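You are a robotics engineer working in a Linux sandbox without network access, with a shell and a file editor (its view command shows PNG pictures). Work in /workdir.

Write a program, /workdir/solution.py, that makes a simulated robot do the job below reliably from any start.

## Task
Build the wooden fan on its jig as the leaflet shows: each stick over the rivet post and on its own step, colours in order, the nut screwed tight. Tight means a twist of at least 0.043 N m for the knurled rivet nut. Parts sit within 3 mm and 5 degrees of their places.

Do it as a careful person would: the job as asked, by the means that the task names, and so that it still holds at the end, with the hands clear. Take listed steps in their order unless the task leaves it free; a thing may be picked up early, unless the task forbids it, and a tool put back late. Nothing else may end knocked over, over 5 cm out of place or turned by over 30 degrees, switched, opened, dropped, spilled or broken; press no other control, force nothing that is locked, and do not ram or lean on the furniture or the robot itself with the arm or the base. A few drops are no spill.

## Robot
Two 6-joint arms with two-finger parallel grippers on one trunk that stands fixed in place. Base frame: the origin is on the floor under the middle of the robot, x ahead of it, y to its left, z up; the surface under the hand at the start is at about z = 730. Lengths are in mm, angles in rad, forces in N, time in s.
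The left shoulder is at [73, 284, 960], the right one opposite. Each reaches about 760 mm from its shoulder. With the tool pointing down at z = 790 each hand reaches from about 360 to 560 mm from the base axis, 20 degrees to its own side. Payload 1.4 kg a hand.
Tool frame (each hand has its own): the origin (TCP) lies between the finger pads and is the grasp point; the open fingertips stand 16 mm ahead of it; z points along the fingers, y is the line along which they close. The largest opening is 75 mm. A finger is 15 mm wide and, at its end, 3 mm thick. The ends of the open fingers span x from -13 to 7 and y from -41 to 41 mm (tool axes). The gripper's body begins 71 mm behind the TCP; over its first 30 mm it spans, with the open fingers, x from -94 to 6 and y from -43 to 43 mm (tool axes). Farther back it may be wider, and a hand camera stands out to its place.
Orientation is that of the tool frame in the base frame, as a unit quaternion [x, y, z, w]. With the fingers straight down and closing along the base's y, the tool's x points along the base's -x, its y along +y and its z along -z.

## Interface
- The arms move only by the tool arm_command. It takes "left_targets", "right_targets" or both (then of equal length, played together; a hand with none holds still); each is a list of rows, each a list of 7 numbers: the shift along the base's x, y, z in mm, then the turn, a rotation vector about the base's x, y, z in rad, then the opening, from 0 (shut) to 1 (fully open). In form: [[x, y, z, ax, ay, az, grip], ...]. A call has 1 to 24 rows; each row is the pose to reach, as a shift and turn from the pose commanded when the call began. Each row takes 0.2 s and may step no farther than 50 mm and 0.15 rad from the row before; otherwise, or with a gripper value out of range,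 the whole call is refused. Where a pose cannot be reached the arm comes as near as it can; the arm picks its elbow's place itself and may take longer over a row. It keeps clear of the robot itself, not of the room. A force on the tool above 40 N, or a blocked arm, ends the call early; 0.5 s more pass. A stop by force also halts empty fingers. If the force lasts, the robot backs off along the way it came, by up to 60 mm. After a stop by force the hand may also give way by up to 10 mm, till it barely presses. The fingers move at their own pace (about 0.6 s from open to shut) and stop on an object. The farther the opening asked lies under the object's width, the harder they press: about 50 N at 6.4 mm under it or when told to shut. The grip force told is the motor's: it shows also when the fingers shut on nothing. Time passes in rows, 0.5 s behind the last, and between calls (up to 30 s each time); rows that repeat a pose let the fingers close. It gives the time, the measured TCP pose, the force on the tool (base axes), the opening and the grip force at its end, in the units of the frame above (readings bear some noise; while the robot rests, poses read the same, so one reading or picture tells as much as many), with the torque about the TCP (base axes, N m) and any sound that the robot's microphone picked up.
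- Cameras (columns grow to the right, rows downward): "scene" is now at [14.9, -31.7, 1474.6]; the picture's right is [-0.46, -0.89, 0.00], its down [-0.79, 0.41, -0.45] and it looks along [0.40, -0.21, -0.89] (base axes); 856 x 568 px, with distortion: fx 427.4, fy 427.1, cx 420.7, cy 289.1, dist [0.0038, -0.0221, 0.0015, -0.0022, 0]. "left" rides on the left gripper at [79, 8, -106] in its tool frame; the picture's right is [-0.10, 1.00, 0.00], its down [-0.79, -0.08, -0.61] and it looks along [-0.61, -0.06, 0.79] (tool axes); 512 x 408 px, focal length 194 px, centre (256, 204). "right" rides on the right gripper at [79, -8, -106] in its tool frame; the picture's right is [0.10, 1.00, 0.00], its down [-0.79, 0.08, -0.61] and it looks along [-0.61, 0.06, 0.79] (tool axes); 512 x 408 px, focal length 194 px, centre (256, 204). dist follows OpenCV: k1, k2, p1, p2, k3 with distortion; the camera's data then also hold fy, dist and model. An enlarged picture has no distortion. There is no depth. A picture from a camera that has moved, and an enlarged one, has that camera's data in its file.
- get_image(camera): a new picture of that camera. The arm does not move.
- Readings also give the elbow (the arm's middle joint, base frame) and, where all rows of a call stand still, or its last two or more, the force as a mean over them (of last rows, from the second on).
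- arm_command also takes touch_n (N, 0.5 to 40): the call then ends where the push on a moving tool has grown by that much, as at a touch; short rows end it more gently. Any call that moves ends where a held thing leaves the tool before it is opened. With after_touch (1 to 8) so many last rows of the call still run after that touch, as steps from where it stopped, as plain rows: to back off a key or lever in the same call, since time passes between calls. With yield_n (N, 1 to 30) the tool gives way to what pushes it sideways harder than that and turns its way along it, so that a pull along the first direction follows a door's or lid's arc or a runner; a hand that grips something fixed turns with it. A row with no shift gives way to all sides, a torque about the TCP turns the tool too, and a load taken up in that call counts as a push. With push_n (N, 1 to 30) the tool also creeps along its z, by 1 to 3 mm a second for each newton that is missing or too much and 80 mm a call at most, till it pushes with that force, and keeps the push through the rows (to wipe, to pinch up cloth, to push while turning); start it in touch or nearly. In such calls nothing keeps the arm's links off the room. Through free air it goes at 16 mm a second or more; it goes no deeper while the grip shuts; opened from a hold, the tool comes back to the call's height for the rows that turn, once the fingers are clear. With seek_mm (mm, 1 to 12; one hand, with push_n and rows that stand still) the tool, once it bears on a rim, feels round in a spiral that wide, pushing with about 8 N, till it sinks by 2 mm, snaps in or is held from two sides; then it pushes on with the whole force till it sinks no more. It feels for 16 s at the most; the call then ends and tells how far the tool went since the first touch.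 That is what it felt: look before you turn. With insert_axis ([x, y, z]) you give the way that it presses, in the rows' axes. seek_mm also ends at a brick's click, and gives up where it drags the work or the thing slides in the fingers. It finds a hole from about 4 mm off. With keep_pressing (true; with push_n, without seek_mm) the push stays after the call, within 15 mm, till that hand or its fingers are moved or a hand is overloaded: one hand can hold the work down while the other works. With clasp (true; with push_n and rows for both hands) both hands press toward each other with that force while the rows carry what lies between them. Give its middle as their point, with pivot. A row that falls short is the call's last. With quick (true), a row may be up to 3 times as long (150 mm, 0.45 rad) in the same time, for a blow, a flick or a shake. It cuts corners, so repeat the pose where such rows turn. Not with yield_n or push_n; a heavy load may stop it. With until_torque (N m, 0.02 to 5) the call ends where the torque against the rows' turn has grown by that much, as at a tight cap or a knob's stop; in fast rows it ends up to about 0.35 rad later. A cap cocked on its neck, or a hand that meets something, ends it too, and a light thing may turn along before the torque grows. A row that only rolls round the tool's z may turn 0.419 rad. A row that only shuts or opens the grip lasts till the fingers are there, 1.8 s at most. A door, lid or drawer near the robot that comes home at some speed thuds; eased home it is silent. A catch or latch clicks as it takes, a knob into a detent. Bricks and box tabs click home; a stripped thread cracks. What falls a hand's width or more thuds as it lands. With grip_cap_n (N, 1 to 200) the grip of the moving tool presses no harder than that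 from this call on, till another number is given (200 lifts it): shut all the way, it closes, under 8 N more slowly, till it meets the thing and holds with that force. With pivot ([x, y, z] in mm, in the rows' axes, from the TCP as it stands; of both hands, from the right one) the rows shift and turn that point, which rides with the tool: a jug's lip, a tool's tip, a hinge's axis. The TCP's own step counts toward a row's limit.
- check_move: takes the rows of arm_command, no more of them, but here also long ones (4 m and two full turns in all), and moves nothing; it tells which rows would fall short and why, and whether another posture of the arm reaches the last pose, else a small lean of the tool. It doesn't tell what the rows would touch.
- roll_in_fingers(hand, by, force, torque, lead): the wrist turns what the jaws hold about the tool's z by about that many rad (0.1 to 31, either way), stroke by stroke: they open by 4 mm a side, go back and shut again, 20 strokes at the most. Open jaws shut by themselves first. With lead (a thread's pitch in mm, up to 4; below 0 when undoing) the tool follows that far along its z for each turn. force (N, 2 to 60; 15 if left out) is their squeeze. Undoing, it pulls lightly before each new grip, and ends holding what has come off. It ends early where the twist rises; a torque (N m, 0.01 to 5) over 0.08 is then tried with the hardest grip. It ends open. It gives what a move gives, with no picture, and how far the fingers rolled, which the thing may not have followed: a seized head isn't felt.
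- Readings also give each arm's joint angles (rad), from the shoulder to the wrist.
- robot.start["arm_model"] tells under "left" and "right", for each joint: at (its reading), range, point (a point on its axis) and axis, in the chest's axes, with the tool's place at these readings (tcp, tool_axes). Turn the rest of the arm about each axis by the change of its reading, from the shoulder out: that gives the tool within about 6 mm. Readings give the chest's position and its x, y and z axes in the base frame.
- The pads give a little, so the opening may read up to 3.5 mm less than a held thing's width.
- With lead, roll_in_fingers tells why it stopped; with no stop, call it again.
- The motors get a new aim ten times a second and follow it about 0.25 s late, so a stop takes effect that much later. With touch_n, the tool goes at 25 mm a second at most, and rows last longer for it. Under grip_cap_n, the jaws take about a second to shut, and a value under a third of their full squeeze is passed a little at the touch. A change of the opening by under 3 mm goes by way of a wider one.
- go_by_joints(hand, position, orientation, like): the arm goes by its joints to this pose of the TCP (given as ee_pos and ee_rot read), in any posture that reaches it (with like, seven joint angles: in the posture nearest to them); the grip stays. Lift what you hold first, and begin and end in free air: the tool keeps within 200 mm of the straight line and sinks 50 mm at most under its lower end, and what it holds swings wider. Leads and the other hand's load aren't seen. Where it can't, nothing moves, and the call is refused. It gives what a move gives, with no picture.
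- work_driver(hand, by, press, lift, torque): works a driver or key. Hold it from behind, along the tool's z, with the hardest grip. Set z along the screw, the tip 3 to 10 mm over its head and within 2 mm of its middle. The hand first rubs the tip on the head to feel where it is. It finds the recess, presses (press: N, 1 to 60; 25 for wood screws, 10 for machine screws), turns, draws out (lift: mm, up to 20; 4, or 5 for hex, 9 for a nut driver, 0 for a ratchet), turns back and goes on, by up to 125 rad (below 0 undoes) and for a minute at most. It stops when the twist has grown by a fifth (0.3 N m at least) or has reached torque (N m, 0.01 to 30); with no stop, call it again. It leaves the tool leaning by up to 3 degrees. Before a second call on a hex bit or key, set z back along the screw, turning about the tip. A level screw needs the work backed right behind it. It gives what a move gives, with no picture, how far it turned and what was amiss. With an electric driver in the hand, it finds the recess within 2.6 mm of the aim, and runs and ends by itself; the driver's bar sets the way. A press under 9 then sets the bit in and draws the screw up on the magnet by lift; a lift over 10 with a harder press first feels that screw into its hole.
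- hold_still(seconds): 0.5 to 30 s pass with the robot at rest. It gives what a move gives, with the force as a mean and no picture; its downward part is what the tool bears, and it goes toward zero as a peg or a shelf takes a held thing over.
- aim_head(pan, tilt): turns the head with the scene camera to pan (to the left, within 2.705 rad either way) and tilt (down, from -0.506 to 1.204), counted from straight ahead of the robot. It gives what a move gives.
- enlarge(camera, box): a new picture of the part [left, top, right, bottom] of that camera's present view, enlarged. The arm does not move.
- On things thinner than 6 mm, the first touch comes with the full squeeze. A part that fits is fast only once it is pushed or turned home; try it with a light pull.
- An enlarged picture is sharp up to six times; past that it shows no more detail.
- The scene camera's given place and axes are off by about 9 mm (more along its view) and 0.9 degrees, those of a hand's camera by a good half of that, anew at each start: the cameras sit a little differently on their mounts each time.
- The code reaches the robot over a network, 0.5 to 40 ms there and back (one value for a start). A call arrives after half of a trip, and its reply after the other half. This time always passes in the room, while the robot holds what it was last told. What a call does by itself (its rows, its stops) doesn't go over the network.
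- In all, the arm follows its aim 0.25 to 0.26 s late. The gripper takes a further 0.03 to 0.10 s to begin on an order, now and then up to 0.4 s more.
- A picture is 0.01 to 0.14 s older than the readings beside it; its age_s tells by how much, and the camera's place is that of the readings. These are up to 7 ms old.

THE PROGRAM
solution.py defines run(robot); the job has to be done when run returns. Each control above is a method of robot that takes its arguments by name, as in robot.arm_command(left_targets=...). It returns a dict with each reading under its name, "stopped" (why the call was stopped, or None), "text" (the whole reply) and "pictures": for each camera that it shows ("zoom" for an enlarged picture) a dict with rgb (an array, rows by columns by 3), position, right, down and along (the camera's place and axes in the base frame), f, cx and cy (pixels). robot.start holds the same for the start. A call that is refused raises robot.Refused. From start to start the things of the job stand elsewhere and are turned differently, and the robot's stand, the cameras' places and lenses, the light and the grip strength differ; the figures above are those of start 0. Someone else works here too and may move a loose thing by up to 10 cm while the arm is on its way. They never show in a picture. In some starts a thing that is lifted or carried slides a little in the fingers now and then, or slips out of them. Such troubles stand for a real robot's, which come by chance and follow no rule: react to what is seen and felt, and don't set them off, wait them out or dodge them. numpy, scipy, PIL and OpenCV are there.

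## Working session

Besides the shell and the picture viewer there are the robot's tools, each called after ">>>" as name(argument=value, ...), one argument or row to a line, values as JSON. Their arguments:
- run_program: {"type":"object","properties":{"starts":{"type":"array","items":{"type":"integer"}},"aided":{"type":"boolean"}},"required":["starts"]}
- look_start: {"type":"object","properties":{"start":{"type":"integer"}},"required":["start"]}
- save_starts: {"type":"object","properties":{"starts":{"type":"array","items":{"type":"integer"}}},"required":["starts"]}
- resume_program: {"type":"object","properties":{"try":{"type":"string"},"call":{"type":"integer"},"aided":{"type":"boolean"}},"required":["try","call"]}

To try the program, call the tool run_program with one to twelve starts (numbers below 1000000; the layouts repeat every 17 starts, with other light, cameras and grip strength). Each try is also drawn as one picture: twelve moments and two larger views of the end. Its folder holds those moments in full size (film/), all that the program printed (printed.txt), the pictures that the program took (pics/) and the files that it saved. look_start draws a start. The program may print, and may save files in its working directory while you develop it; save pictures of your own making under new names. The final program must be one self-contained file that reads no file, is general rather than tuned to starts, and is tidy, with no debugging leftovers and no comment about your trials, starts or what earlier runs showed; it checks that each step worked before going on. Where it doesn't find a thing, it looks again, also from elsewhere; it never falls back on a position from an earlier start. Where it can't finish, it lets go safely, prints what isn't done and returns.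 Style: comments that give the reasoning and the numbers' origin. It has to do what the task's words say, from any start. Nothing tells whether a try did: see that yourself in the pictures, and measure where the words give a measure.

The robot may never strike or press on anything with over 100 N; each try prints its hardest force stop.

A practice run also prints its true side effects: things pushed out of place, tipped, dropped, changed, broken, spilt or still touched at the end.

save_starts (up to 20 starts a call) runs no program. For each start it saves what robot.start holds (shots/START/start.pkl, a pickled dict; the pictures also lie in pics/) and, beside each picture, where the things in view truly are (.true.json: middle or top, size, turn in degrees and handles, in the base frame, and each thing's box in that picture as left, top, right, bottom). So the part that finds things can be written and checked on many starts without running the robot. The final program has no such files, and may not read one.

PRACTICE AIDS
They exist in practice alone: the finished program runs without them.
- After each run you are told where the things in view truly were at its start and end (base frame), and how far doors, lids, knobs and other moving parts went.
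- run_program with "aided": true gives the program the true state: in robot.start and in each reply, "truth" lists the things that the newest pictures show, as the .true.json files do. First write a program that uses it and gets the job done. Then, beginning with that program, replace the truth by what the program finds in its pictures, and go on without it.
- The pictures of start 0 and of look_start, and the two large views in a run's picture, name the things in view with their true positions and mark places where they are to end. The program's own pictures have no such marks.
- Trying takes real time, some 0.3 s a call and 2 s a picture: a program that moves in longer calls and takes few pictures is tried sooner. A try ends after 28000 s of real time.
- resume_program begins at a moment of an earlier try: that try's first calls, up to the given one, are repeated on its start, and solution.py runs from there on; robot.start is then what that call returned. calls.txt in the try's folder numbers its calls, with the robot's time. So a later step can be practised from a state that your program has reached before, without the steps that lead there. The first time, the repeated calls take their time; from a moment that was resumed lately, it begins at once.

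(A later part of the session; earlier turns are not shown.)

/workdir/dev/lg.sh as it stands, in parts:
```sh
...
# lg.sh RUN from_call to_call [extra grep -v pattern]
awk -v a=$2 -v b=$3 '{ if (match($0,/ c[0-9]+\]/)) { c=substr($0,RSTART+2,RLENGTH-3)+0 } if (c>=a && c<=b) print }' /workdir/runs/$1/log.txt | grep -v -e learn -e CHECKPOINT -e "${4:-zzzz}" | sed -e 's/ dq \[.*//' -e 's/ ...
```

>>> run_program(
  starts=[204,205,210,211,213,214,215,216,217,218,219,220],
)

```text
start 204: the program ran to its end; ended at 819 s after 662 calls; force stops 0; side effects: none; picture: runs/036_start204/film.png
truly, at the start (base frame, mm): fan jig middle [395.0, -225.0, 755.0], turned -90.0 degrees; rivet post middle [223.0, -229.0, 756.0], turned 2.0 degrees; pearl washer middle [255.0, 130.0, 750.0], turned -90.0 degrees; pearl washer middle [272.0, -588.0, 750.0], turned -86.0 degrees; fan guard stick middle [443.0, -520.0, 750.0], turned -86.0 degrees; red fan stick middle [347.0, 74.0, 749.0], turned -90.0 degrees; orange fan stick middle [318.0, -529.0, 749.0], turned -86.0 degrees; yellow fan stick middle [473.0, 74.0, 749.0], turned -90.0 degrees; green fan stick middle [527.0, -513.0, 749.0], turned -86.0 degrees; blue fan stick middle [389.0, 74.0, 749.0], turned -90.0 degrees; blue fan stick middle [360.0, -526.0, 749.0], turned -86.0 degrees; green fan stick middle [515.0, 74.0, 749.0], turned -90.0 degrees; yellow fan stick middle [485.0, -517.0, 749.0], turned -86.0 degrees; orange fan stick middle [305.0, 74.0, 749.0], turned -90.0 degrees; red fan stick middle [401.0, -523.0, 749.0], turned -86.0 degrees; fan guard stick middle [431.0, 74.0, 750.0], turned -90.0 degrees
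truly, at the end (base frame, mm): fan jig middle [395.0, -225.0, 755.0], turned -90.0 degrees; rivet post middle [317.0, -225.0, 760.0], turned 0.0 degrees; pearl washer middle [272.0, -588.0, 750.0], turned -86.0 degrees; fan guard stick middle [346.0, -150.0, 748.0], turned 69.0 degrees; red fan stick middle [362.0, -158.0, 750.0], turned 56.0 degrees; orange fan stick middle [318.0, -529.0, 749.0], turned -86.0 degrees; yellow fan stick middle [200.0, -270.0, 731.0], turned -98.0 degrees; green fan stick middle [392.0, -199.0, 757.0], turned 19.0 degrees; blue fan stick middle [396.0, -234.0, 762.0], turned -6.0 degrees; blue fan stick middle [396.0, -216.0, 759.0], turned 6.0 degrees; green fan stick middle [393.0, -250.0, 764.0], turned -18.0 degrees; yellow fan stick middle [385.0, -183.0, 755.0], turned 31.0 degrees; orange fan stick middle [375.0, -170.0, 753.0], turned 44.0 degrees; red fan stick middle [401.0, -523.0, 749.0], turned -86.0 degrees; fan guard stick middle [430.0, 75.0, 750.0], turned -90.0 degrees; knurled rivet nut middle [207.0, -411.0, 737.0], turned 161.0 degrees
Setback: the jig is not where it was.
Setback: the yellow is not where it was.
Setback: the yellow is not where it was.
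Setback: neither arm can bring the yellow to its place.
Setback: the right arm fell short: out of reach.
Setback: neither arm can bring the yellow to its place.
Setback: neither arm can bring the yellow to its place.
Setback: neither arm can bring the yellow to its place.
Setback: neither arm can bring the yellow to its place.
Setback: neither arm can bring the yellow to its place.
Setback: neither arm can bring the yellow to its place.
Setback: neither arm can bring the yellow to its place.
Setback: neither arm can bring the yellow to its place.
Setback: neither arm can bring the yellow to its place.
Not done: fit the yellow, fit the orange, fit the red, fit the guard, fit the washer, fit the nut, tighten the nut.

start 205: the program ran to its end; ended at 969 s after 648 calls; force stops 0; side effects: none; picture: runs/036_start205/film.png
truly, at the start (base frame, mm): fan jig middle [395.0, -75.0, 755.0], turned -90.0 degrees; rivet post middle [288.0, 415.0, 756.0], turned 174.0 degrees; pearl washer middle [255.0, 280.0, 750.0], turned -90.0 degrees; pearl washer middle [255.0, -416.0, 750.0], turned -99.0 degrees; fan guard stick middle [437.0, -388.0, 750.0], turned -99.0 degrees; red fan stick middle [347.0, 224.0, 749.0], turned -90.0 degrees; orange fan stick middle [313.0, -369.0, 749.0], turned -99.0 degrees; yellow fan stick middle [473.0, 224.0, 749.0], turned -90.0 degrees; green fan stick middle [520.0, -401.0, 749.0], turned -99.0 degrees; blue fan stick middle [389.0, 224.0, 749.0], turned -90.0 degrees; blue fan stick middle [354.0, -375.0, 749.0], turned -99.0 degrees; green fan stick middle [515.0, 224.0, 749.0], turned -90.0 degrees; yellow fan stick middle [479.0, -394.0, 749.0], turned -99.0 degrees; orange fan stick middle [305.0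, 224.0, 749.0], turned -90.0 degrees; red fan stick middle [396.0, -382.0, 749.0], turned -99.0 degrees; fan guard stick middle [431.0, 224.0, 750.0], turned -90.0 degrees
truly, at the end (base frame, mm): fan jig middle [395.0, -75.0, 755.0], turned -90.0 degrees; rivet post middle [317.0, -75.0, 760.0], turned -92.0 degrees; pearl washer middle [317.0, -75.0, 744.0], turned -13.0 degrees; pearl washer middle [316.0, -75.0, 776.0], turned -40.0 degrees; fan guard stick middle [346.0, 0.0, 748.0], turned 69.0 degrees; red fan stick middle [361.0, -8.0, 750.0], turned 56.0 degrees; orange fan stick middle [374.0, -131.0, 768.0], turned -44.0 degrees; yellow fan stick middle [386.0, -33.0, 755.0], turned 31.0 degrees; green fan stick middle [393.0, -101.0, 764.0], turned -18.0 degrees; blue fan stick middle [397.0, -66.0, 759.0], turned 6.0 degrees; blue fan stick middle [397.0, -84.0, 761.0], turned -6.0 degrees; green fan stick middle [393.0, -49.0, 757.0], turned 19.0 degrees; yellow fan stick middle [385.0, -117.0, 766.0], turned -31.0 degrees; orange fan stick middle [375.0, -19.0, 753.0], turned 44.0 degrees; red fan stick middle [361.0, -142.0, 770.0], turned -56.0 degrees; fan guard stick middle [345.0, -150.0, 773.0], turned -69.0 degrees

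start 210: the program ran to its end; ended at 1223 s after 716 calls; force stops 0; side effects: none; picture: runs/036_start210/film.png
truly, at the start (base frame, mm): fan jig middle [450.0, 37.0, 755.0], turned -5.0 degrees; rivet post middle [325.0, 468.0, 756.0], turned -91.0 degrees; pearl washer middle [355.0, 380.0, 750.0], turned -90.0 degrees; pearl washer middle [336.0, -348.0, 750.0], turned -93.0 degrees; fan guard stick middle [514.0, -303.0, 750.0], turned -93.0 degrees; red fan stick middle [447.0, 324.0, 749.0], turned -90.0 degrees; orange fan stick middle [388.0, -297.0, 749.0], turned -93.0 degrees; yellow fan stick middle [573.0, 324.0, 749.0], turned -90.0 degrees; green fan stick middle [598.0, -307.0, 749.0], turned -93.0 degrees; blue fan stick middle [489.0, 324.0, 749.0], turned -90.0 degrees; blue fan stick middle [430.0, -299.0, 749.0], turned -93.0 degrees; green fan stick middle [615.0, 324.0, 749.0], turned -90.0 degrees; yellow fan stick middle [556.0, -305.0, 749.0], turned -93.0 degrees; orange fan stick middle [405.0, 324.0, 749.0], turned -90.0 degrees; red fan stick middle [472.0, -301.0, 749.0], turned -93.0 degrees; fan guard stick middle [531.0, 324.0, 750.0], turned -90.0 degrees
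truly, at the end (base frame, mm): fan jig middle [450.0, 36.0, 755.0], turned -5.0 degrees; rivet post middle [443.0, -42.0, 760.0], turned 173.0 degrees; pearl washer middle [442.0, -42.0, 744.0], turned -2.0 degrees; pearl washer middle [442.0, -42.0, 776.0], turned 62.0 degrees; fan guard stick middle [370.0, -6.0, 748.0], turned 154.0 degrees; red fan stick middle [513.0, -3.0, 770.0], turned 29.0 degrees; orange fan stick middle [392.0, 21.0, 753.0], turned 129.0 degrees; yellow fan stick middle [490.0, 23.0, 766.0], turned 54.0 degrees; green fan stick middle [423.0, 37.0, 757.0], turned 104.0 degrees; blue fan stick middle [458.0, 37.0, 761.0], turned 79.0 degrees; blue fan stick middle [441.0, 39.0, 759.0], turned 91.0 degrees; green fan stick middle [475.0, 32.0, 764.0], turned 66.0 degrees; yellow fan stick middle [407.0, 30.0, 755.0], turned 116.0 degrees; orange fan stick middle [503.0, 11.0, 768.0], turned 41.0 degrees; red fan stick middle [380.0, 9.0, 750.0], turned 142.0 degrees; fan guard stick middle [520.0, -19.0, 773.0], turned 16.0 degrees
Setback: the right arm fell short: stopped in row 21 (right hand): the held thing left the tool; the commanded pose is now the measured one.
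Setback: the right arm fell short: stopped in row 17 (right hand): the held thing left the tool; the commanded pose is now the measured one.

start 211: the program ran to its end; ended at 985 s after 650 calls; force stops 0; side effects: none; picture: runs/036_start211/film.png
truly, at the start (base frame, mm): fan jig middle [495.0, -25.0, 755.0], turned -90.0 degrees; rivet post middle [307.0, 129.0, 756.0], turned 171.0 degrees; pearl washer middle [359.0, 338.0, 750.0], turned -92.0 degrees; pearl washer middle [343.0, -406.0, 750.0], turned -95.0 degrees; fan guard stick middle [523.0, -368.0, 750.0], turned -95.0 degrees; red fan stick middle [448.0, 280.0, 749.0], turned -92.0 degrees; orange fan stick middle [397.0, -356.0, 749.0], turned -95.0 degrees; yellow fan stick middle [574.0, 275.0, 749.0], turned -92.0 degrees; green fan stick middle [607.0, -375.0, 749.0], turned -95.0 degrees; blue fan stick middle [490.0, 278.0, 749.0], turned -92.0 degrees; blue fan stick middle [439.0, -360.0, 749.0], turned -95.0 degrees; green fan stick middle [616.0, 273.0, 749.0], turned -92.0 degrees; yellow fan stick middle [565.0, -371.0, 749.0], turned -95.0 degrees; orange fan stick middle [407.0, 281.0, 749.0], turned -92.0 degrees; red fan stick middle [481.0, -364.0, 749.0], turned -95.0 degrees; fan guard stick middle [532.0, 276.0, 750.0], turned -92.0 degrees
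truly, at the end (base frame, mm): fan jig middle [495.0, -25.0, 755.0], turned -90.0 degrees; rivet post middle [417.0, -25.0, 760.0], turned -92.0 degrees; pearl washer middle [417.0, -25.0, 744.0], turned -57.0 degrees; pearl washer middle [416.0, -25.0, 776.0], turned -107.0 degrees; fan guard stick middle [445.0, -100.0, 773.0], turned -69.0 degrees; red fan stick middle [461.0, 42.0, 750.0], turned 56.0 degrees; orange fan stick middle [475.0, -80.0, 768.0], turned -44.0 degrees; yellow fan stick middle [485.0, 17.0, 755.0], turned 31.0 degrees; green fan stick middle [492.0, 1.0, 757.0], turned 19.0 degrees; blue fan stick middle [497.0, -17.0, 759.0], turned 6.0 degrees; blue fan stick middle [496.0, -34.0, 761.0], turned -6.0 degrees; green fan stick middle [493.0, -51.0, 764.0], turned -18.0 degrees; yellow fan stick middle [485.0, -66.0, 766.0], turned -31.0 degrees; orange fan stick middle [475.0, 31.0, 753.0], turned 44.0 degrees; red fan stick middle [461.0, -92.0, 770.0], turned -56.0 degrees; fan guard stick middle [446.0, 50.0, 748.0], turned 69.0 degrees

start 213: the program ran to its end; ended at 1088 s after 723 calls; force stops 0; side effects: none; picture: runs/036_start213/film.png
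truly, at the start (base frame, mm): fan jig middle [495.0, -25.0, 755.0], turned -90.0 degrees; rivet post middle [487.0, 392.0, 756.0], turned 155.0 degrees; pearl washer middle [355.0, 330.0, 750.0], turned -90.0 degrees; pearl washer middle [339.0, -396.0, 750.0], turned -89.0 degrees; fan guard stick middle [514.0, -339.0, 750.0], turned -89.0 degrees; red fan stick middle [447.0, 274.0, 749.0], turned -90.0 degrees; orange fan stick middle [388.0, -341.0, 749.0], turned -89.0 degrees; yellow fan stick middle [573.0, 274.0, 749.0], turned -90.0 degrees; green fan stick middle [598.0, -338.0, 749.0], turned -89.0 degrees; blue fan stick middle [489.0, 274.0, 749.0], turned -90.0 degrees; blue fan stick middle [430.0, -340.0, 749.0], turned -89.0 degrees; green fan stick middle [615.0, 274.0, 749.0], turned -90.0 degrees; yellow fan stick middle [556.0, -339.0, 749.0], turned -89.0 degrees; orange fan stick middle [405.0, 274.0, 749.0], turned -90.0 degrees; red fan stick middle [472.0, -340.0, 749.0], turned -89.0 degrees; fan guard stick middle [531.0, 274.0, 750.0], turned -90.0 degrees
truly, at the end (base frame, mm): fan jig middle [495.0, -25.0, 755.0], turned -90.0 degrees; rivet post middle [417.0, -25.0, 760.0], turned -92.0 degrees; pearl washer middle [416.0, -25.0, 744.0], turned -77.0 degrees; pearl washer middle [416.0, -25.0, 776.0], turned -137.0 degrees; fan guard stick middle [446.0, -100.0, 773.0], turned -68.0 degrees; red fan stick middle [461.0, 42.0, 750.0], turned 56.0 degrees; orange fan stick middle [475.0, -80.0, 768.0], turned -44.0 degrees; yellow fan stick middle [486.0, 17.0, 755.0], turned 31.0 degrees; green fan stick middle [493.0, 1.0, 757.0], turned 19.0 degrees; blue fan stick middle [497.0, -16.0, 759.0], turned 7.0 degrees; blue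 fan stick middle [497.0, -33.0, 761.0], turned -6.0 degrees; green fan stick middle [492.0, -51.0, 764.0], turned -18.0 degrees; yellow fan stick middle [485.0, -66.0, 766.0], turned -31.0 degrees; orange fan stick middle [475.0, 31.0, 753.0], turned 44.0 degrees; red fan stick middle [461.0, -91.0, 770.0], turned -56.0 degrees; fan guard stick middle [446.0, 51.0, 748.0], turned 69.0 degrees

start 214: the program ran to its end; ended at 1426 s after 917 calls; force stops 0; side effects: none; picture: runs/036_start214/film.png
truly, at the start (base frame, mm): fan jig middle [495.0, -125.0, 755.0], turned -90.0 degrees; rivet post middle [484.0, 293.0, 756.0], turned 81.0 degrees; pearl washer middle [355.0, 230.0, 750.0], turned -90.0 degrees; pearl washer middle [338.0, -490.0, 750.0], turned -95.0 degrees; fan guard stick middle [518.0, -450.0, 750.0], turned -95.0 degrees; red fan stick middle [447.0, 174.0, 749.0], turned -90.0 degrees; orange fan stick middle [392.0, -440.0, 749.0], turned -95.0 degrees; yellow fan stick middle [573.0, 174.0, 749.0], turned -90.0 degrees; green fan stick middle [602.0, -457.0, 749.0], turned -95.0 degrees; blue fan stick middle [489.0, 174.0, 749.0], turned -90.0 degrees; blue fan stick middle [434.0, -443.0, 749.0], turned -95.0 degrees; green fan stick middle [615.0, 174.0, 749.0], turned -90.0 degrees; yellow fan stick middle [560.0, -453.0, 749.0], turned -95.0 degrees; orange fan stick middle [405.0, 174.0, 749.0], turned -90.0 degrees; red fan stick middle [476.0, -447.0, 749.0], turned -95.0 degrees; fan guard stick middle [531.0, 174.0, 750.0], turned -90.0 degrees
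truly, at the end (base frame, mm): fan jig middle [495.0, -125.0, 755.0], turned -90.0 degrees; rivet post middle [417.0, -125.0, 760.0], turned -2.0 degrees; pearl washer middle [416.0, -125.0, 744.0], turned 178.0 degrees; pearl washer middle [416.0, -125.0, 776.0], turned -68.0 degrees; fan guard stick middle [446.0, -200.0, 773.0], turned -68.0 degrees; red fan stick middle [461.0, -58.0, 750.0], turned 56.0 degrees; orange fan stick middle [475.0, -69.0, 753.0], turned 44.0 degrees; yellow fan stick middle [485.0, -167.0, 766.0], turned -31.0 degrees; green fan stick middle [493.0, -99.0, 757.0], turned 19.0 degrees; blue fan stick middle [497.0, -116.0, 759.0], turned 6.0 degrees; blue fan stick middle [496.0, -134.0, 761.0], turned -6.0 degrees; green fan stick middle [493.0, -151.0, 764.0], turned -19.0 degrees; yellow fan stick middle [485.0, -83.0, 755.0], turned 31.0 degrees; orange fan stick middle [475.0, -180.0, 768.0], turned -44.0 degrees; red fan stick middle [461.0, -192.0, 770.0], turned -56.0 degrees; fan guard stick middle [446.0, -50.0, 748.0], turned 69.0 degrees
Setback: the washer is not where it was.
Setback: the blue is not seen in the fingers.
Setback: the blue is not seen in the fingers.
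Setback: the blue is not seen in the fingers.
Setback: the right arm fell short: stopped in row 1 (right hand): the held thing left the tool; the commanded pose is now the measured one.

start 215: the program ran to its end; ended at 1100 s after 776 calls; force stops 0; side effects: none; picture: runs/036_start215/film.png
truly, at the start (base frame, mm): fan jig middle [348.0, -218.0, 755.0], turned -96.0 degrees; rivet post middle [208.0, 122.0, 756.0], turned 85.0 degrees; pearl washer middle [255.0, 130.0, 750.0], turned -90.0 degrees; pearl washer middle [231.0, -612.0, 750.0], turned -91.0 degrees; fan guard stick middle [408.0, -560.0, 750.0], turned -91.0 degrees; red fan stick middle [347.0, 74.0, 749.0], turned -90.0 degrees; orange fan stick middle [282.0, -558.0, 749.0], turned -91.0 degrees; yellow fan stick middle [473.0, 74.0, 749.0], turned -90.0 degrees; green fan stick middle [492.0, -562.0, 749.0], turned -91.0 degrees; blue fan stick middle [389.0, 74.0, 749.0], turned -90.0 degrees; blue fan stick middle [324.0, -559.0, 749.0], turned -91.0 degrees; green fan stick middle [515.0, 74.0, 749.0], turned -90.0 degrees; yellow fan stick middle [450.0, -561.0, 749.0], turned -91.0 degrees; orange fan stick middle [305.0, 74.0, 749.0], turned -90.0 degrees; red fan stick middle [366.0, -559.0, 749.0], turned -91.0 degrees; fan guard stick middle [431.0, 74.0, 750.0], turned -90.0 degrees
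truly, at the end (base frame, mm): fan jig middle [348.0, -218.0, 755.0], turned -96.0 degrees; rivet post middle [270.0, -210.0, 760.0], turned 82.0 degrees; pearl washer middle [270.0, -210.0, 744.0], turned -82.0 degrees; pearl washer middle [270.0, -210.0, 776.0], turned -45.0 degrees; fan guard stick middle [291.0, -287.0, 773.0], turned -75.0 degrees; red fan stick middle [321.0, -148.0, 750.0], turned 50.0 degrees; orange fan stick middle [322.0, -271.0, 768.0], turned -50.0 degrees; yellow fan stick middle [343.0, -175.0, 755.0], turned 25.0 degrees; green fan stick middle [343.0, -243.0, 764.0], turned -24.0 degrees; blue fan stick middle [350.0, -209.0, 759.0], turned 0.0 degrees; blue fan stick middle [349.0, -227.0, 761.0], turned -12.0 degrees; green fan stick middle [349.0, -192.0, 757.0], turned 13.0 degrees; yellow fan stick middle [334.0, -258.0, 766.0], turned -37.0 degrees; orange fan stick middle [334.0, -160.0, 753.0], turned 38.0 degrees; red fan stick middle [308.0, -281.0, 770.0], turned -62.0 degrees; fan guard stick middle [307.0, -138.0, 748.0], turned 63.0 degrees
Setback: the blue does not go in.

start 216: the program ran to its end; ended at 1100 s after 737 calls; force stops 0; side effects: none; picture: runs/036_start216/film.png
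truly, at the start (base frame, mm): fan jig middle [445.0, -125.0, 755.0], turned -90.0 degrees; rivet post middle [237.0, 197.0, 756.0], turned -128.0 degrees; pearl washer middle [305.0, 230.0, 750.0], turned -90.0 degrees; pearl washer middle [318.0, -502.0, 750.0], turned -83.0 degrees; fan guard stick middle [486.0, -428.0, 750.0], turned -83.0 degrees; red fan stick middle [397.0, 174.0, 749.0], turned -90.0 degrees; orange fan stick middle [361.0, -442.0, 749.0], turned -83.0 degrees; yellow fan stick middle [523.0, 174.0, 749.0], turned -90.0 degrees; green fan stick middle [570.0, -418.0, 749.0], turned -83.0 degrees; blue fan stick middle [439.0, 174.0, 749.0], turned -90.0 degrees; blue fan stick middle [403.0, -437.0, 749.0], turned -83.0 degrees; green fan stick middle [565.0, 174.0, 749.0], turned -90.0 degrees; yellow fan stick middle [528.0, -423.0, 749.0], turned -83.0 degrees; orange fan stick middle [355.0, 174.0, 749.0], turned -90.0 degrees; red fan stick middle [445.0, -432.0, 749.0], turned -83.0 degrees; fan guard stick middle [481.0, 174.0, 750.0], turned -90.0 degrees
truly, at the end (base frame, mm): fan jig middle [445.0, -125.0, 755.0], turned -90.0 degrees; rivet post middle [367.0, -125.0, 760.0], turned -92.0 degrees; pearl washer middle [367.0, -125.0, 744.0], turned -9.0 degrees; pearl washer middle [366.0, -125.0, 776.0], turned -117.0 degrees; fan guard stick middle [396.0, -200.0, 773.0], turned -69.0 degrees; red fan stick middle [411.0, -58.0, 750.0], turned 56.0 degrees; orange fan stick middle [425.0, -181.0, 768.0], turned -44.0 degrees; yellow fan stick middle [435.0, -83.0, 755.0], turned 31.0 degrees; green fan stick middle [443.0, -99.0, 757.0], turned 19.0 degrees; blue fan stick middle [446.0, -116.0, 759.0], turned 6.0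 degrees; blue fan stick middle [447.0, -134.0, 761.0], turned -6.0 degrees; green fan stick middle [443.0, -151.0, 764.0], turned -19.0 degrees; yellow fan stick middle [436.0, -167.0, 766.0], turned -31.0 degrees; orange fan stick middle [425.0, -69.0, 753.0], turned 44.0 degrees; red fan stick middle [412.0, -192.0, 770.0], turned -56.0 degrees; fan guard stick middle [396.0, -50.0, 748.0], turned 69.0 degrees
Setback: the jig is not where it was.

start 217: the program ran to its end; ended at 1222 s after 766 calls; force stops 0; side effects: none; picture: runs/036_start217/film.png
truly, at the start (base frame, mm): fan jig middle [498.0, -145.0, 755.0], turned -91.0 degrees; rivet post middle [370.0, 308.0, 756.0], turned -106.0 degrees; pearl washer middle [305.0, 230.0, 750.0], turned -90.0 degrees; pearl washer middle [306.0, -497.0, 750.0], turned -94.0 degrees; fan guard stick middle [485.0, -454.0, 750.0], turned -94.0 degrees; red fan stick middle [397.0, 174.0, 749.0], turned -90.0 degrees; orange fan stick middle [359.0, -445.0, 749.0], turned -94.0 degrees; yellow fan stick middle [523.0, 174.0, 749.0], turned -90.0 degrees; green fan stick middle [569.0, -459.0, 749.0], turned -94.0 degrees; blue fan stick middle [439.0, 174.0, 749.0], turned -90.0 degrees; blue fan stick middle [401.0, -448.0, 749.0], turned -94.0 degrees; green fan stick middle [565.0, 174.0, 749.0], turned -90.0 degrees; yellow fan stick middle [527.0, -457.0, 749.0], turned -94.0 degrees; orange fan stick middle [355.0, 174.0, 749.0], turned -90.0 degrees; red fan stick middle [443.0, -451.0, 749.0], turned -94.0 degrees; fan guard stick middle [481.0, 174.0, 750.0], turned -90.0 degrees
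truly, at the end (base frame, mm): fan jig middle [498.0, -145.0, 755.0], turned -91.0 degrees; rivet post middle [420.0, -144.0, 760.0], turned 177.0 degrees; pearl washer middle [420.0, -144.0, 744.0], turned 163.0 degrees; pearl washer middle [420.0, -144.0, 776.0], turned -78.0 degrees; fan guard stick middle [448.0, -219.0, 773.0], turned -69.0 degrees; red fan stick middle [465.0, -77.0, 750.0], turned 56.0 degrees; orange fan stick middle [479.0, -89.0, 753.0], turned 43.0 degrees; yellow fan stick middle [488.0, -186.0, 766.0], turned -32.0 degrees; green fan stick middle [496.0, -170.0, 764.0], turned -19.0 degrees; blue fan stick middle [499.0, -154.0, 761.0], turned -7.0 degrees; blue fan stick middle [500.0, -136.0, 759.0], turned 6.0 degrees; green fan stick middle [496.0, -119.0, 757.0], turned 18.0 degrees; yellow fan stick middle [489.0, -103.0, 755.0], turned 31.0 degrees; orange fan stick middle [477.0, -200.0, 768.0], turned -44.0 degrees; red fan stick middle [463.0, -211.0, 770.0], turned -57.0 degrees; fan guard stick middle [450.0, -69.0, 748.0], turned 68.0 degrees
Setback: the washer is not where it was.

start 218: the program ran to its end; ended at 1055 s after 724 calls; force stops 0; side effects: none; picture: runs/036_start218/film.png
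truly, at the start (base frame, mm): fan jig middle [445.0, -75.0, 755.0], turned -90.0 degrees; rivet post middle [368.0, 354.0, 756.0], turned -153.0 degrees; pearl washer middle [305.0, 280.0, 750.0], turned -90.0 degrees; pearl washer middle [306.0, -458.0, 750.0], turned -98.0 degrees; fan guard stick middle [488.0, -429.0, 750.0], turned -98.0 degrees; red fan stick middle [397.0, 224.0, 749.0], turned -90.0 degrees; orange fan stick middle [363.0, -411.0, 749.0], turned -98.0 degrees; yellow fan stick middle [523.0, 224.0, 749.0], turned -90.0 degrees; green fan stick middle [571.0, -441.0, 749.0], turned -98.0 degrees; blue fan stick middle [439.0, 224.0, 749.0], turned -90.0 degrees; blue fan stick middle [405.0, -417.0, 749.0], turned -98.0 degrees; green fan stick middle [565.0, 224.0, 749.0], turned -90.0 degrees; yellow fan stick middle [530.0, -435.0, 749.0], turned -98.0 degrees; orange fan stick middle [355.0, 224.0, 749.0], turned -90.0 degrees; red fan stick middle [447.0, -423.0, 749.0], turned -98.0 degrees; fan guard stick middle [481.0, 224.0, 750.0], turned -90.0 degrees
truly, at the end (base frame, mm): fan jig middle [445.0, -75.0, 755.0], turned -90.0 degrees; rivet post middle [367.0, -75.0, 760.0], turned -92.0 degrees; pearl washer middle [367.0, -74.0, 744.0], turned -47.0 degrees; pearl washer middle [366.0, -75.0, 776.0], turned -60.0 degrees; fan guard stick middle [395.0, -150.0, 773.0], turned -69.0 degrees; red fan stick middle [411.0, -8.0, 750.0], turned 56.0 degrees; orange fan stick middle [425.0, -130.0, 768.0], turned -43.0 degrees; yellow fan stick middle [436.0, -33.0, 755.0], turned 31.0 degrees; green fan stick middle [443.0, -100.0, 764.0], turned -19.0 degrees; blue fan stick middle [446.0, -66.0, 759.0], turned 6.0 degrees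; blue fan stick middle [447.0, -84.0, 761.0], turned -6.0 degrees; green fan stick middle [443.0, -49.0, 757.0], turned 19.0 degrees; yellow fan stick middle [435.0, -116.0, 766.0], turned -31.0 degrees; orange fan stick middle [425.0, -19.0, 753.0], turned 44.0 degrees; red fan stick middle [411.0, -141.0, 770.0], turned -56.0 degrees; fan guard stick middle [396.0, 0.0, 748.0], turned 69.0 degrees

start 219: the program ran to its end; ended at 1351 s after 863 calls; force stops 0; side effects: none; picture: runs/036_start219/film.png
truly, at the start (base frame, mm): fan jig middle [445.0, -275.0, 755.0], turned -90.0 degrees; rivet post middle [250.0, -203.0, 756.0], turned 127.0 degrees; pearl washer middle [291.0, 88.0, 750.0], turned -93.0 degrees; pearl washer middle [320.0, -664.0, 750.0], turned -85.0 degrees; fan guard stick middle [490.0, -594.0, 750.0], turned -85.0 degrees; red fan stick middle [380.0, 29.0, 749.0], turned -93.0 degrees; orange fan stick middle [365.0, -605.0, 749.0], turned -85.0 degrees; yellow fan stick middle [506.0, 23.0, 749.0], turned -93.0 degrees; green fan stick middle [574.0, -586.0, 749.0], turned -85.0 degrees; blue fan stick middle [422.0, 27.0, 749.0], turned -93.0 degrees; blue fan stick middle [406.0, -602.0, 749.0], turned -85.0 degrees; green fan stick middle [548.0, 21.0, 749.0], turned -93.0 degrees; yellow fan stick middle [532.0, -590.0, 749.0], turned -85.0 degrees; orange fan stick middle [338.0, 31.0, 749.0], turned -93.0 degrees; red fan stick middle [448.0, -598.0, 749.0], turned -85.0 degrees; fan guard stick middle [464.0, 25.0, 750.0], turned -93.0 degrees
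truly, at the end (base frame, mm): fan jig middle [445.0, -275.0, 755.0], turned -90.0 degrees; rivet post middle [367.0, -275.0, 760.0], turned 88.0 degrees; pearl washer middle [367.0, -275.0, 744.0], turned -43.0 degrees; pearl washer middle [367.0, -275.0, 776.0], turned -122.0 degrees; fan guard stick middle [396.0, -350.0, 773.0], turned -69.0 degrees; red fan stick middle [412.0, -342.0, 770.0], turned -56.0 degrees; orange fan stick middle [425.0, -330.0, 768.0], turned -44.0 degrees; yellow fan stick middle [436.0, -232.0, 755.0], turned 31.0 degrees; green fan stick middle [443.0, -301.0, 764.0], turned -19.0 degrees; blue fan stick middle [447.0, -283.0, 761.0], turned -6.0 degrees; blue fan stick middle [447.0, -266.0, 759.0], turned 6.0 degrees; green fan stick middle [443.0, -249.0, 757.0], turned 19.0 degrees; yellow fan stick middle [436.0, -316.0, 766.0], turned -31.0 degrees; orange fan stick middle [425.0, -218.0, 753.0], turned 44.0 degrees; red fan stick middle [412.0, -208.0, 750.0], turned 56.0 degrees; fan guard stick middle [396.0, -200.0, 748.0], turned 69.0 degrees
Setback: the post is not seen in the fingers.
Setback: the right arm fell short: stopped in row 1 (right hand): the held thing left the tool; the commanded pose is now the measured one.
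Setback: the right arm fell short: stopped in row 9 (right hand): the held thing left the tool; the commanded pose is now the measured one.
Setback: the fingers do not get down to the orange.

start 220: the program ran to its end; ended at 933 s after 615 calls; force stops 0; side effects: none; picture: runs/036_start220/film.png
truly, at the start (base frame, mm): fan jig middle [396.0, -77.0, 755.0], turned -78.0 degrees; rivet post middle [246.0, 250.0, 756.0], turned -9.0 degrees; pearl washer middle [305.0, 280.0, 750.0], turned -90.0 degrees; pearl washer middle [305.0, -430.0, 750.0], turned -90.0 degrees; fan guard stick middle [481.0, -376.0, 750.0], turned -90.0 degrees; red fan stick middle [397.0, 224.0, 749.0], turned -90.0 degrees; orange fan stick middle [355.0, -376.0, 749.0], turned -90.0 degrees; yellow fan stick middle [523.0, 224.0, 749.0], turned -90.0 degrees; green fan stick middle [565.0, -376.0, 749.0], turned -90.0 degrees; blue fan stick middle [439.0, 224.0, 749.0], turned -90.0 degrees; blue fan stick middle [397.0, -376.0, 749.0], turned -90.0 degrees; green fan stick middle [565.0, 224.0, 749.0], turned -90.0 degrees; yellow fan stick middle [523.0, -376.0, 749.0], turned -90.0 degrees; orange fan stick middle [355.0, 224.0, 749.0], turned -90.0 degrees; red fan stick middle [439.0, -376.0, 749.0], turned -90.0 degrees; fan guard stick middle [481.0, 224.0, 750.0], turned -90.0 degrees
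truly, at the end (base frame, mm): fan jig middle [396.0, -77.0, 755.0], turned -78.0 degrees; rivet post middle [320.0, -93.0, 760.0], turned 99.0 degrees; pearl washer middle [320.0, -93.0, 744.0], turned -54.0 degrees; pearl washer middle [319.0, -93.0, 776.0], turned -51.0 degrees; fan guard stick middle [333.0, -13.0, 748.0], turned 80.0 degrees; red fan stick middle [377.0, -149.0, 770.0], turned -45.0 degrees; orange fan stick middle [388.0, -136.0, 768.0], turned -32.0 degrees; yellow fan stick middle [378.0, -38.0, 755.0], turned 43.0 degrees; green fan stick middle [399.0, -102.0, 764.0], turned -7.0 degrees; blue fan stick middle [396.0, -68.0, 759.0], turned 18.0 degrees; blue fan stick middle [399.0, -85.0, 761.0], turned 6.0 degrees; green fan stick middle [389.0, -52.0, 757.0], turned 30.0 degrees; yellow fan stick middle [395.0, -119.0, 766.0], turned -19.0 degrees; orange fan stick middle [365.0, -27.0, 753.0], turned 56.0 degrees; red fan stick middle [350.0, -18.0, 750.0], turned 68.0 degrees; fan guard stick middle [363.0, -160.0, 773.0], turned -57.0 degrees
```

```bash
cd /workdir; for s in 205 210 211 213 214 215 216 217 218 219 220; do f=runs/036_start$s/log.txt; echo "$s heights: $(grep 'OFFSET nut' $f | awk '{printf "%.1f ", $NF}' | cut -c1-150)"; echo "    twists: $(grep swing $f | awk '{for(i=1;i<=NF;i++) if($i=="twist"){t=$(i+1); w=$(i+3)}; if (w<22) printf "%s ", t}')"; done; grep -h -i -e crack -e heard runs/036*/log.txt | sed 's/.*heard/heard/' | sort | uniq -c
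```

```text
205 heights: 54.1 54.1 54.8 54.8 54.4 53.9 53.5 53.0 52.6 52.1 51.7 51.2 51.0 50.6 50.0 49.5 49.4 49.3 49.2 49.3 49.2 49.1 49.3 
    twists: 0.04 0.05 0.03 -0.01 0.06 0.07 0.04 0.06 0.03 0.02 0.06 0.05 0.08 0.01 0.18 0.03 0.02 0.16 0.06 0.05 0.14 
210 heights: 54.1 54.1 54.9 55.1 54.9 54.4 54.2 53.6 53.4 52.9 52.3 52.0 51.6 51.1 50.9 50.3 50.2 50.0 50.1 50.1 50.2 50.1 50.1 
    twists: 0.07 0.01 0.0 0.01 0.03 0.05 0.05 0.06 0.05 0.03 0.08 0.04 0.05 0.1 0.09 0.13 0.15 0.1 0.16 
211 heights: 54.1 54.1 54.9 54.8 54.2 53.8 53.2 52.8 52.3 52.0 51.5 50.9 50.5 50.0 49.6 49.3 49.1 49.1 49.1 49.0 48.9 
    twists: 0.0 0.06 0.06 0.01 0.06 0.03 0.03 0.08 0.04 0.05 0.05 0.05 0.07 0.04 0.11 0.21 0.14 0.07 0.22 
213 heights: 54.1 54.1 54.6 54.5 54.0 53.4 53.0 52.5 52.0 51.5 51.0 50.7 50.0 49.5 49.4 49.2 49.0 48.9 48.7 48.7 48.6 48.6 
    twists: 0.03 0.04 0.1 0.05 0.06 0.03 0.07 0.05 0.06 0.06 0.03 -0.01 0.04 0.07 0.06 0.1 0.16 0.08 0.22 0.17 
214 heights: 54.1 54.1 54.6 54.3 54.0 53.6 53.1 52.7 52.3 51.9 51.4 50.9 50.6 50.0 49.0 49.2 49.0 48.9 48.9 48.9 48.9 48.9 48.9 48.9 
    twists: 0.04 0.0 0.07 -0.01 0.06 0.04 0.03 0.06 0.05 0.04 0.04 0.03 0.04 0.01 0.09 0.14 0.11 0.08 0.16 0.08 0.03 0.15 
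215 heights: 54.1 54.1 54.8 54.7 54.1 53.8 53.3 52.8 52.3 51.9 51.4 51.1 50.7 50.1 49.6 49.4 49.4 49.2 49.1 48.9 49.2 49.2 48.9 
    twists: -0.01 0.04 0.02 0.02 0.04 0.08 0.04 0.02 0.05 0.05 0.01 0.01 0.01 0.03 0.16 0.05 0.03 0.2 0.02 0.03 0.19 
216 heights: 54.1 54.1 54.3 54.1 53.8 53.5 53.1 52.7 52.4 51.8 51.3 51.0 50.7 50.1 49.4 49.4 49.3 48.9 48.8 48.8 48.8 
    twists: 0.04 0.02 0.03 0.04 0.04 0.03 0.02 0.03 0.01 0.05 0.02 0.01 0.01 0.03 0.07 0.21 0.15 0.07 0.19 
217 heights: 54.1 54.1 54.7 54.6 54.3 54.0 53.3 53.0 52.5 52.3 51.6 51.2 50.8 50.2 49.7 49.5 49.3 49.0 49.1 49.2 
    twists: 0.0 0.04 0.05 0.01 0.03 0.05 0.05 0.05 0.05 0.04 0.04 0.06 0.02 0.05 0.07 0.3 0.3 0.24 
218 heights: 54.1 54.1 54.6 54.6 54.1 53.6 53.1 52.8 52.3 51.8 51.4 50.8 50.4 50.0 49.4 49.1 48.9 48.8 48.8 48.8 48.7 48.7 48.7 48.7 48.7 48.8 48.7 48.7 48.6 
    twists: 0.04 0.04 0.0 0.01 0.04 0.05 0.03 0.01 0.01 0.01 0.04 0.05 0.02 0.05 0.14 0.04 -0.03 0.15 0.07 0.0 0.11 0.07 0.01 0.11 0.04 0.02 0.14 
219 heights: 54.1 54.1 54.9 54.9 54.5 54.0 53.6 53.2 52.6 52.1 51.8 51.4 51.0 50.5 49.9 49.5 49.3 49.4 49.4 49.4 49.4 49.5 49.3 
    twists: 0.05 0.04 0.03 0.03 0.03 0.05 0.01 0.08 0.04 0.0 0.06 0.05 0.1 0.04 0.18 0.04 0.06 0.22 0.08 0.08 0.17 
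220 heights: 54.1 54.1 54.7 54.8 54.3 53.9 53.6 53.2 52.8 52.2 51.6 51.3 50.8 50.5 49.9 49.4 49.3 49.3 
    twists: 0.05 0.05 0.06 0.02 0.02 0.02 0.05 0.07 0.03 0.03 0.0 0.04 0.03 0.27 0.24 0.26 
      1 heard: thud | stopped in row 9 (right hand): the held thing left the tool; the commanded pose is now the measured one
```

```bash
cd /workdir; grep -e TROUBLE -e PLAN -e "SEARCHED" -e lay_down -e let_go runs/036_start204/log.txt | sed -e 's/  */ /g' -e 's/^\[ *[0-9.]* /[/' | awk '/PLAN 6 /{f=1} f' | cut -c1-260 | head -30; grep -e TROUBLE -e PLAN runs/036_start204/log.txt | sed -e 's/  */ /g' | head -24 | cut -c1-150
```

```text
[c431] PLAN 6 11.8 yellow [465.25 155.16 750.23] left [ 0. -16. 0.] [ 248.84 -138.01 732.2 ] -90 False
[c440] lay_down left 
[c443] let_go left 
[c445] PLAN 6 3.5 yellow [ 248.84 -138.01 732.2 ] right [0. 8. 0.] [ 0. 0. 25.1] -31 True
[c448] TROUBLE the yellow is not where it was
[c465] SEARCHED right [ 297.4 -210.14 899.11] missing [] [('washer', [281, -591, 752], 3), ('nut', [213, -414, 748], 0), ('yellow*', [213, -196, 736], -97)]
[c465] PLAN 6 82.1 yellow [ 212.69 -195.86 735.92] right [ 12.38 -23.3 -177. ] [ 548.84 -358.01 732.2 ] 90 False
[c480] TROUBLE the yellow is not where it was
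[c497] SEARCHED right [ 267.99 -280.72 955.42] missing [] [('washer', [281, -591, 752], 3), ('nut', [212, -414, 748], 0), ('yellow*', [210, -196, 732], -96)]
[c497] PLAN 6 inf yellow [ 209.97 -196.05 732.26] left [0. 8. 0.] [ 0. 0. 25.1] -31 True
[c497] TROUBLE neither arm can bring the yellow to its place
[c514] SEARCHED right [ 267.87 -279.97 958.92] missing [] [('washer', [281, -591, 751], 3), ('nut', [213, -414, 748], 0), ('yellow*', [210, -194, 732], -96)]
[c514] PLAN 6 81.5 yellow [ 210.38 -194.49 732.35] right [ 12.38 -23.3 -177. ] [ 548.84 -358.01 732.2 ] 90 False
[c519] TROUBLE the right arm fell short: out of reach
[c522] PLAN 6 inf yellow [ 208.68 -195.46 732.59] left [0. 8. 0.] [ 0. 0. 25.1] -31 True
[c522] TROUBLE neither arm can bring the yellow to its place
[c539] SEARCHED right [ 267.8 -279.18 957.6 ] missing [] [('washer', [281, -591, 751], 3), ('nut', [213, -414, 748], 0), ('yellow*', [210, -196, 733], -96)]
[c539] PLAN 6 inf yellow [ 209.78 -196.05 732.84] left [0. 8. 0.] [ 0. 0. 25.1] -31 True
[c539] TROUBLE neither arm can bring the yellow to its place
[c556] SEARCHED right [ 268.54 -279.65 960.25] missing [] [('washer', [281, -591, 751], 3), ('nut', [213, -414, 748], 0), ('yellow*', [209, -196, 734], -96)]
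[c556] PLAN 6 inf yellow [ 209.08 -195.92 733.62] left [0. 8. 0.] [ 0. 0. 25.1] -31 True
[c556] TROUBLE neither arm can bring the yellow to its place
[c573] SEARCHED right [ 269.27 -281.18 960.52] missing [] [('washer', [281, -591, 751], 3), ('nut', [213, -414, 748], 0), ('yellow*', [209, -196, 733], -96)]
[c573] PLAN 6 inf yellow [ 208.58 -195.81 733.41] left [0. 8. 0.] [ 0. 0. 25.1] -31 True
[c573] TROUBLE neither arm can bring the yellow to its place
[c590] SEARCHED right [ 269.96 -280.21 960.28] missing [] [('washer', [281, -591, 751], 3), ('nut', [213, -414, 748], 0), ('yellow*', [208, -196, 733], -96), ('red*', [308, -233, 773], 57)]
[c590] PLAN 6 inf yellow [ 208.32 -195.93 733.36] left [0. 8. 0.] [ 0. 0. 25.1] -31 True
[c590] TROUBLE neither arm can bring the yellow to its place
[c607] SEARCHED right [ 268.92 -281.25 958.31] missing [] [('washer', [281, -591, 751], 3), ('nut', [213, -414, 748], 0), ('red*', [308, -233, 773], 58), ('yellow*', [208, -195, 734], -96), ('red*', [398, -440, 753], -84)]
[c607] PLAN 6 inf yellow [ 207.88 -194.84 733.73] left [0. 8. 0.] [ 0. 0. 25.1] -31 True
[ 40.2 c79] PLAN 16 3.0 post [ 223.88 -231.37 729.93] right [ 0. 16. 0.] [-0. -0. -8.] 0 True
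[ 74.8 c103] PLAN 15 8.1 washer [245.57 130.9 749.27] left [-3.14 7.58 44.93] [248.84 -83.01 733.8 ] 0 False
[ 118.4 c123] PLAN 15 1.4 washer [248.84 -83.01 733.8 ] right [ 0. 0. 90.] [0. 0. 3.8] -90 True
[ 161.5 c149] PLAN 14 12.3 guard [ 443.1 -437.02 751.37] right [0. 0. 0.] [0. 0. 7.5] 69 True
[ 202.2 c174] PLAN 13 10.8 red [337.09 153.8 750.33] left [-14.98 7.95 -1.05] [0. 0. 9.7] 56 True
[ 257.2 c205] PLAN 12 10.7 orange [297.41 152.48 750.3 ] left [-14.98 7.95 -1.05] [ 0. 0. 11.9] 44 True
[ 303.8 c232] TROUBLE the jig is not where it was
[ 325.2 c268] PLAN 11 12.6 yellow [ 485.62 -433.94 750.08] right [0. 0. 0.] [ 0. 0. 14.1] 31 True
[ 363.2 c292] PLAN 10 14.5 green [ 527.18 -430.12 749.99] right [5. 0. 0.] [ 0. 0. 16.3] 19 True
[ 401.9 c316] PLAN 9 12.0 blue [ 359.83 -446.53 750.39] right [0. 0. 0.] [ 0. 0. 18.5] 6 True
[ 439.2 c340] PLAN 8 11.5 blue [381.57 154.06 750.28] left [ 0. -16. 0.] [ 248.84 -138.01 732.2 ] -90 False
[ 473.3 c355] PLAN 8 3.5 blue [ 248.84 -138.01 732.2 ] right [0. 8. 0.] [ 0. 0. 20.7] -6 True
[ 523.8 c386] PLAN 7 13.0 green [507.31 156.83 750.04] left [ 0. -16. 0.] [ 248.84 -138.01 732.2 ] -90 False
[ 557.4 c400] PLAN 7 3.5 green [ 248.84 -138.01 732.2 ] right [0. 8. 0.] [ 0. 0. 22.9] -19 True
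[ 607.3 c431] PLAN 6 11.8 yellow [465.25 155.16 750.23] left [ 0. -16. 0.] [ 248.84 -138.01 732.2 ] -90 False
[ 640.2 c445] PLAN 6 3.5 yellow [ 248.84 -138.01 732.2 ] right [0. 8. 0.] [ 0. 0. 25.1] -31 True
[ 650.3 c448] TROUBLE the yellow is not where it was
[ 658.8 c465] PLAN 6 82.1 yellow [ 212.69 -195.86 735.92] right [ 12.38 -23.3 -177. ] [ 548.84 -358.01 732.2 ] 90 False
[ 690.0 c480] TROUBLE the yellow is not where it was
[ 699.9 c497] PLAN 6 inf yellow [ 209.97 -196.05 732.26] left [0. 8. 0.] [ 0. 0. 25.1] -31 True
[ 699.9 c497] TROUBLE neither arm can bring the yellow to its place
[ 709.9 c514] PLAN 6 81.5 yellow [ 210.38 -194.49 732.35] right [ 12.38 -23.3 -177. ] [ 548.84 -358.01 732.2 ] 90 False
[ 726.8 c519] TROUBLE the right arm fell short: out of reach
[ 732.2 c522] PLAN 6 inf yellow [ 208.68 -195.46 732.59] left [0. 8. 0.] [ 0. 0. 25.1] -31 True
```

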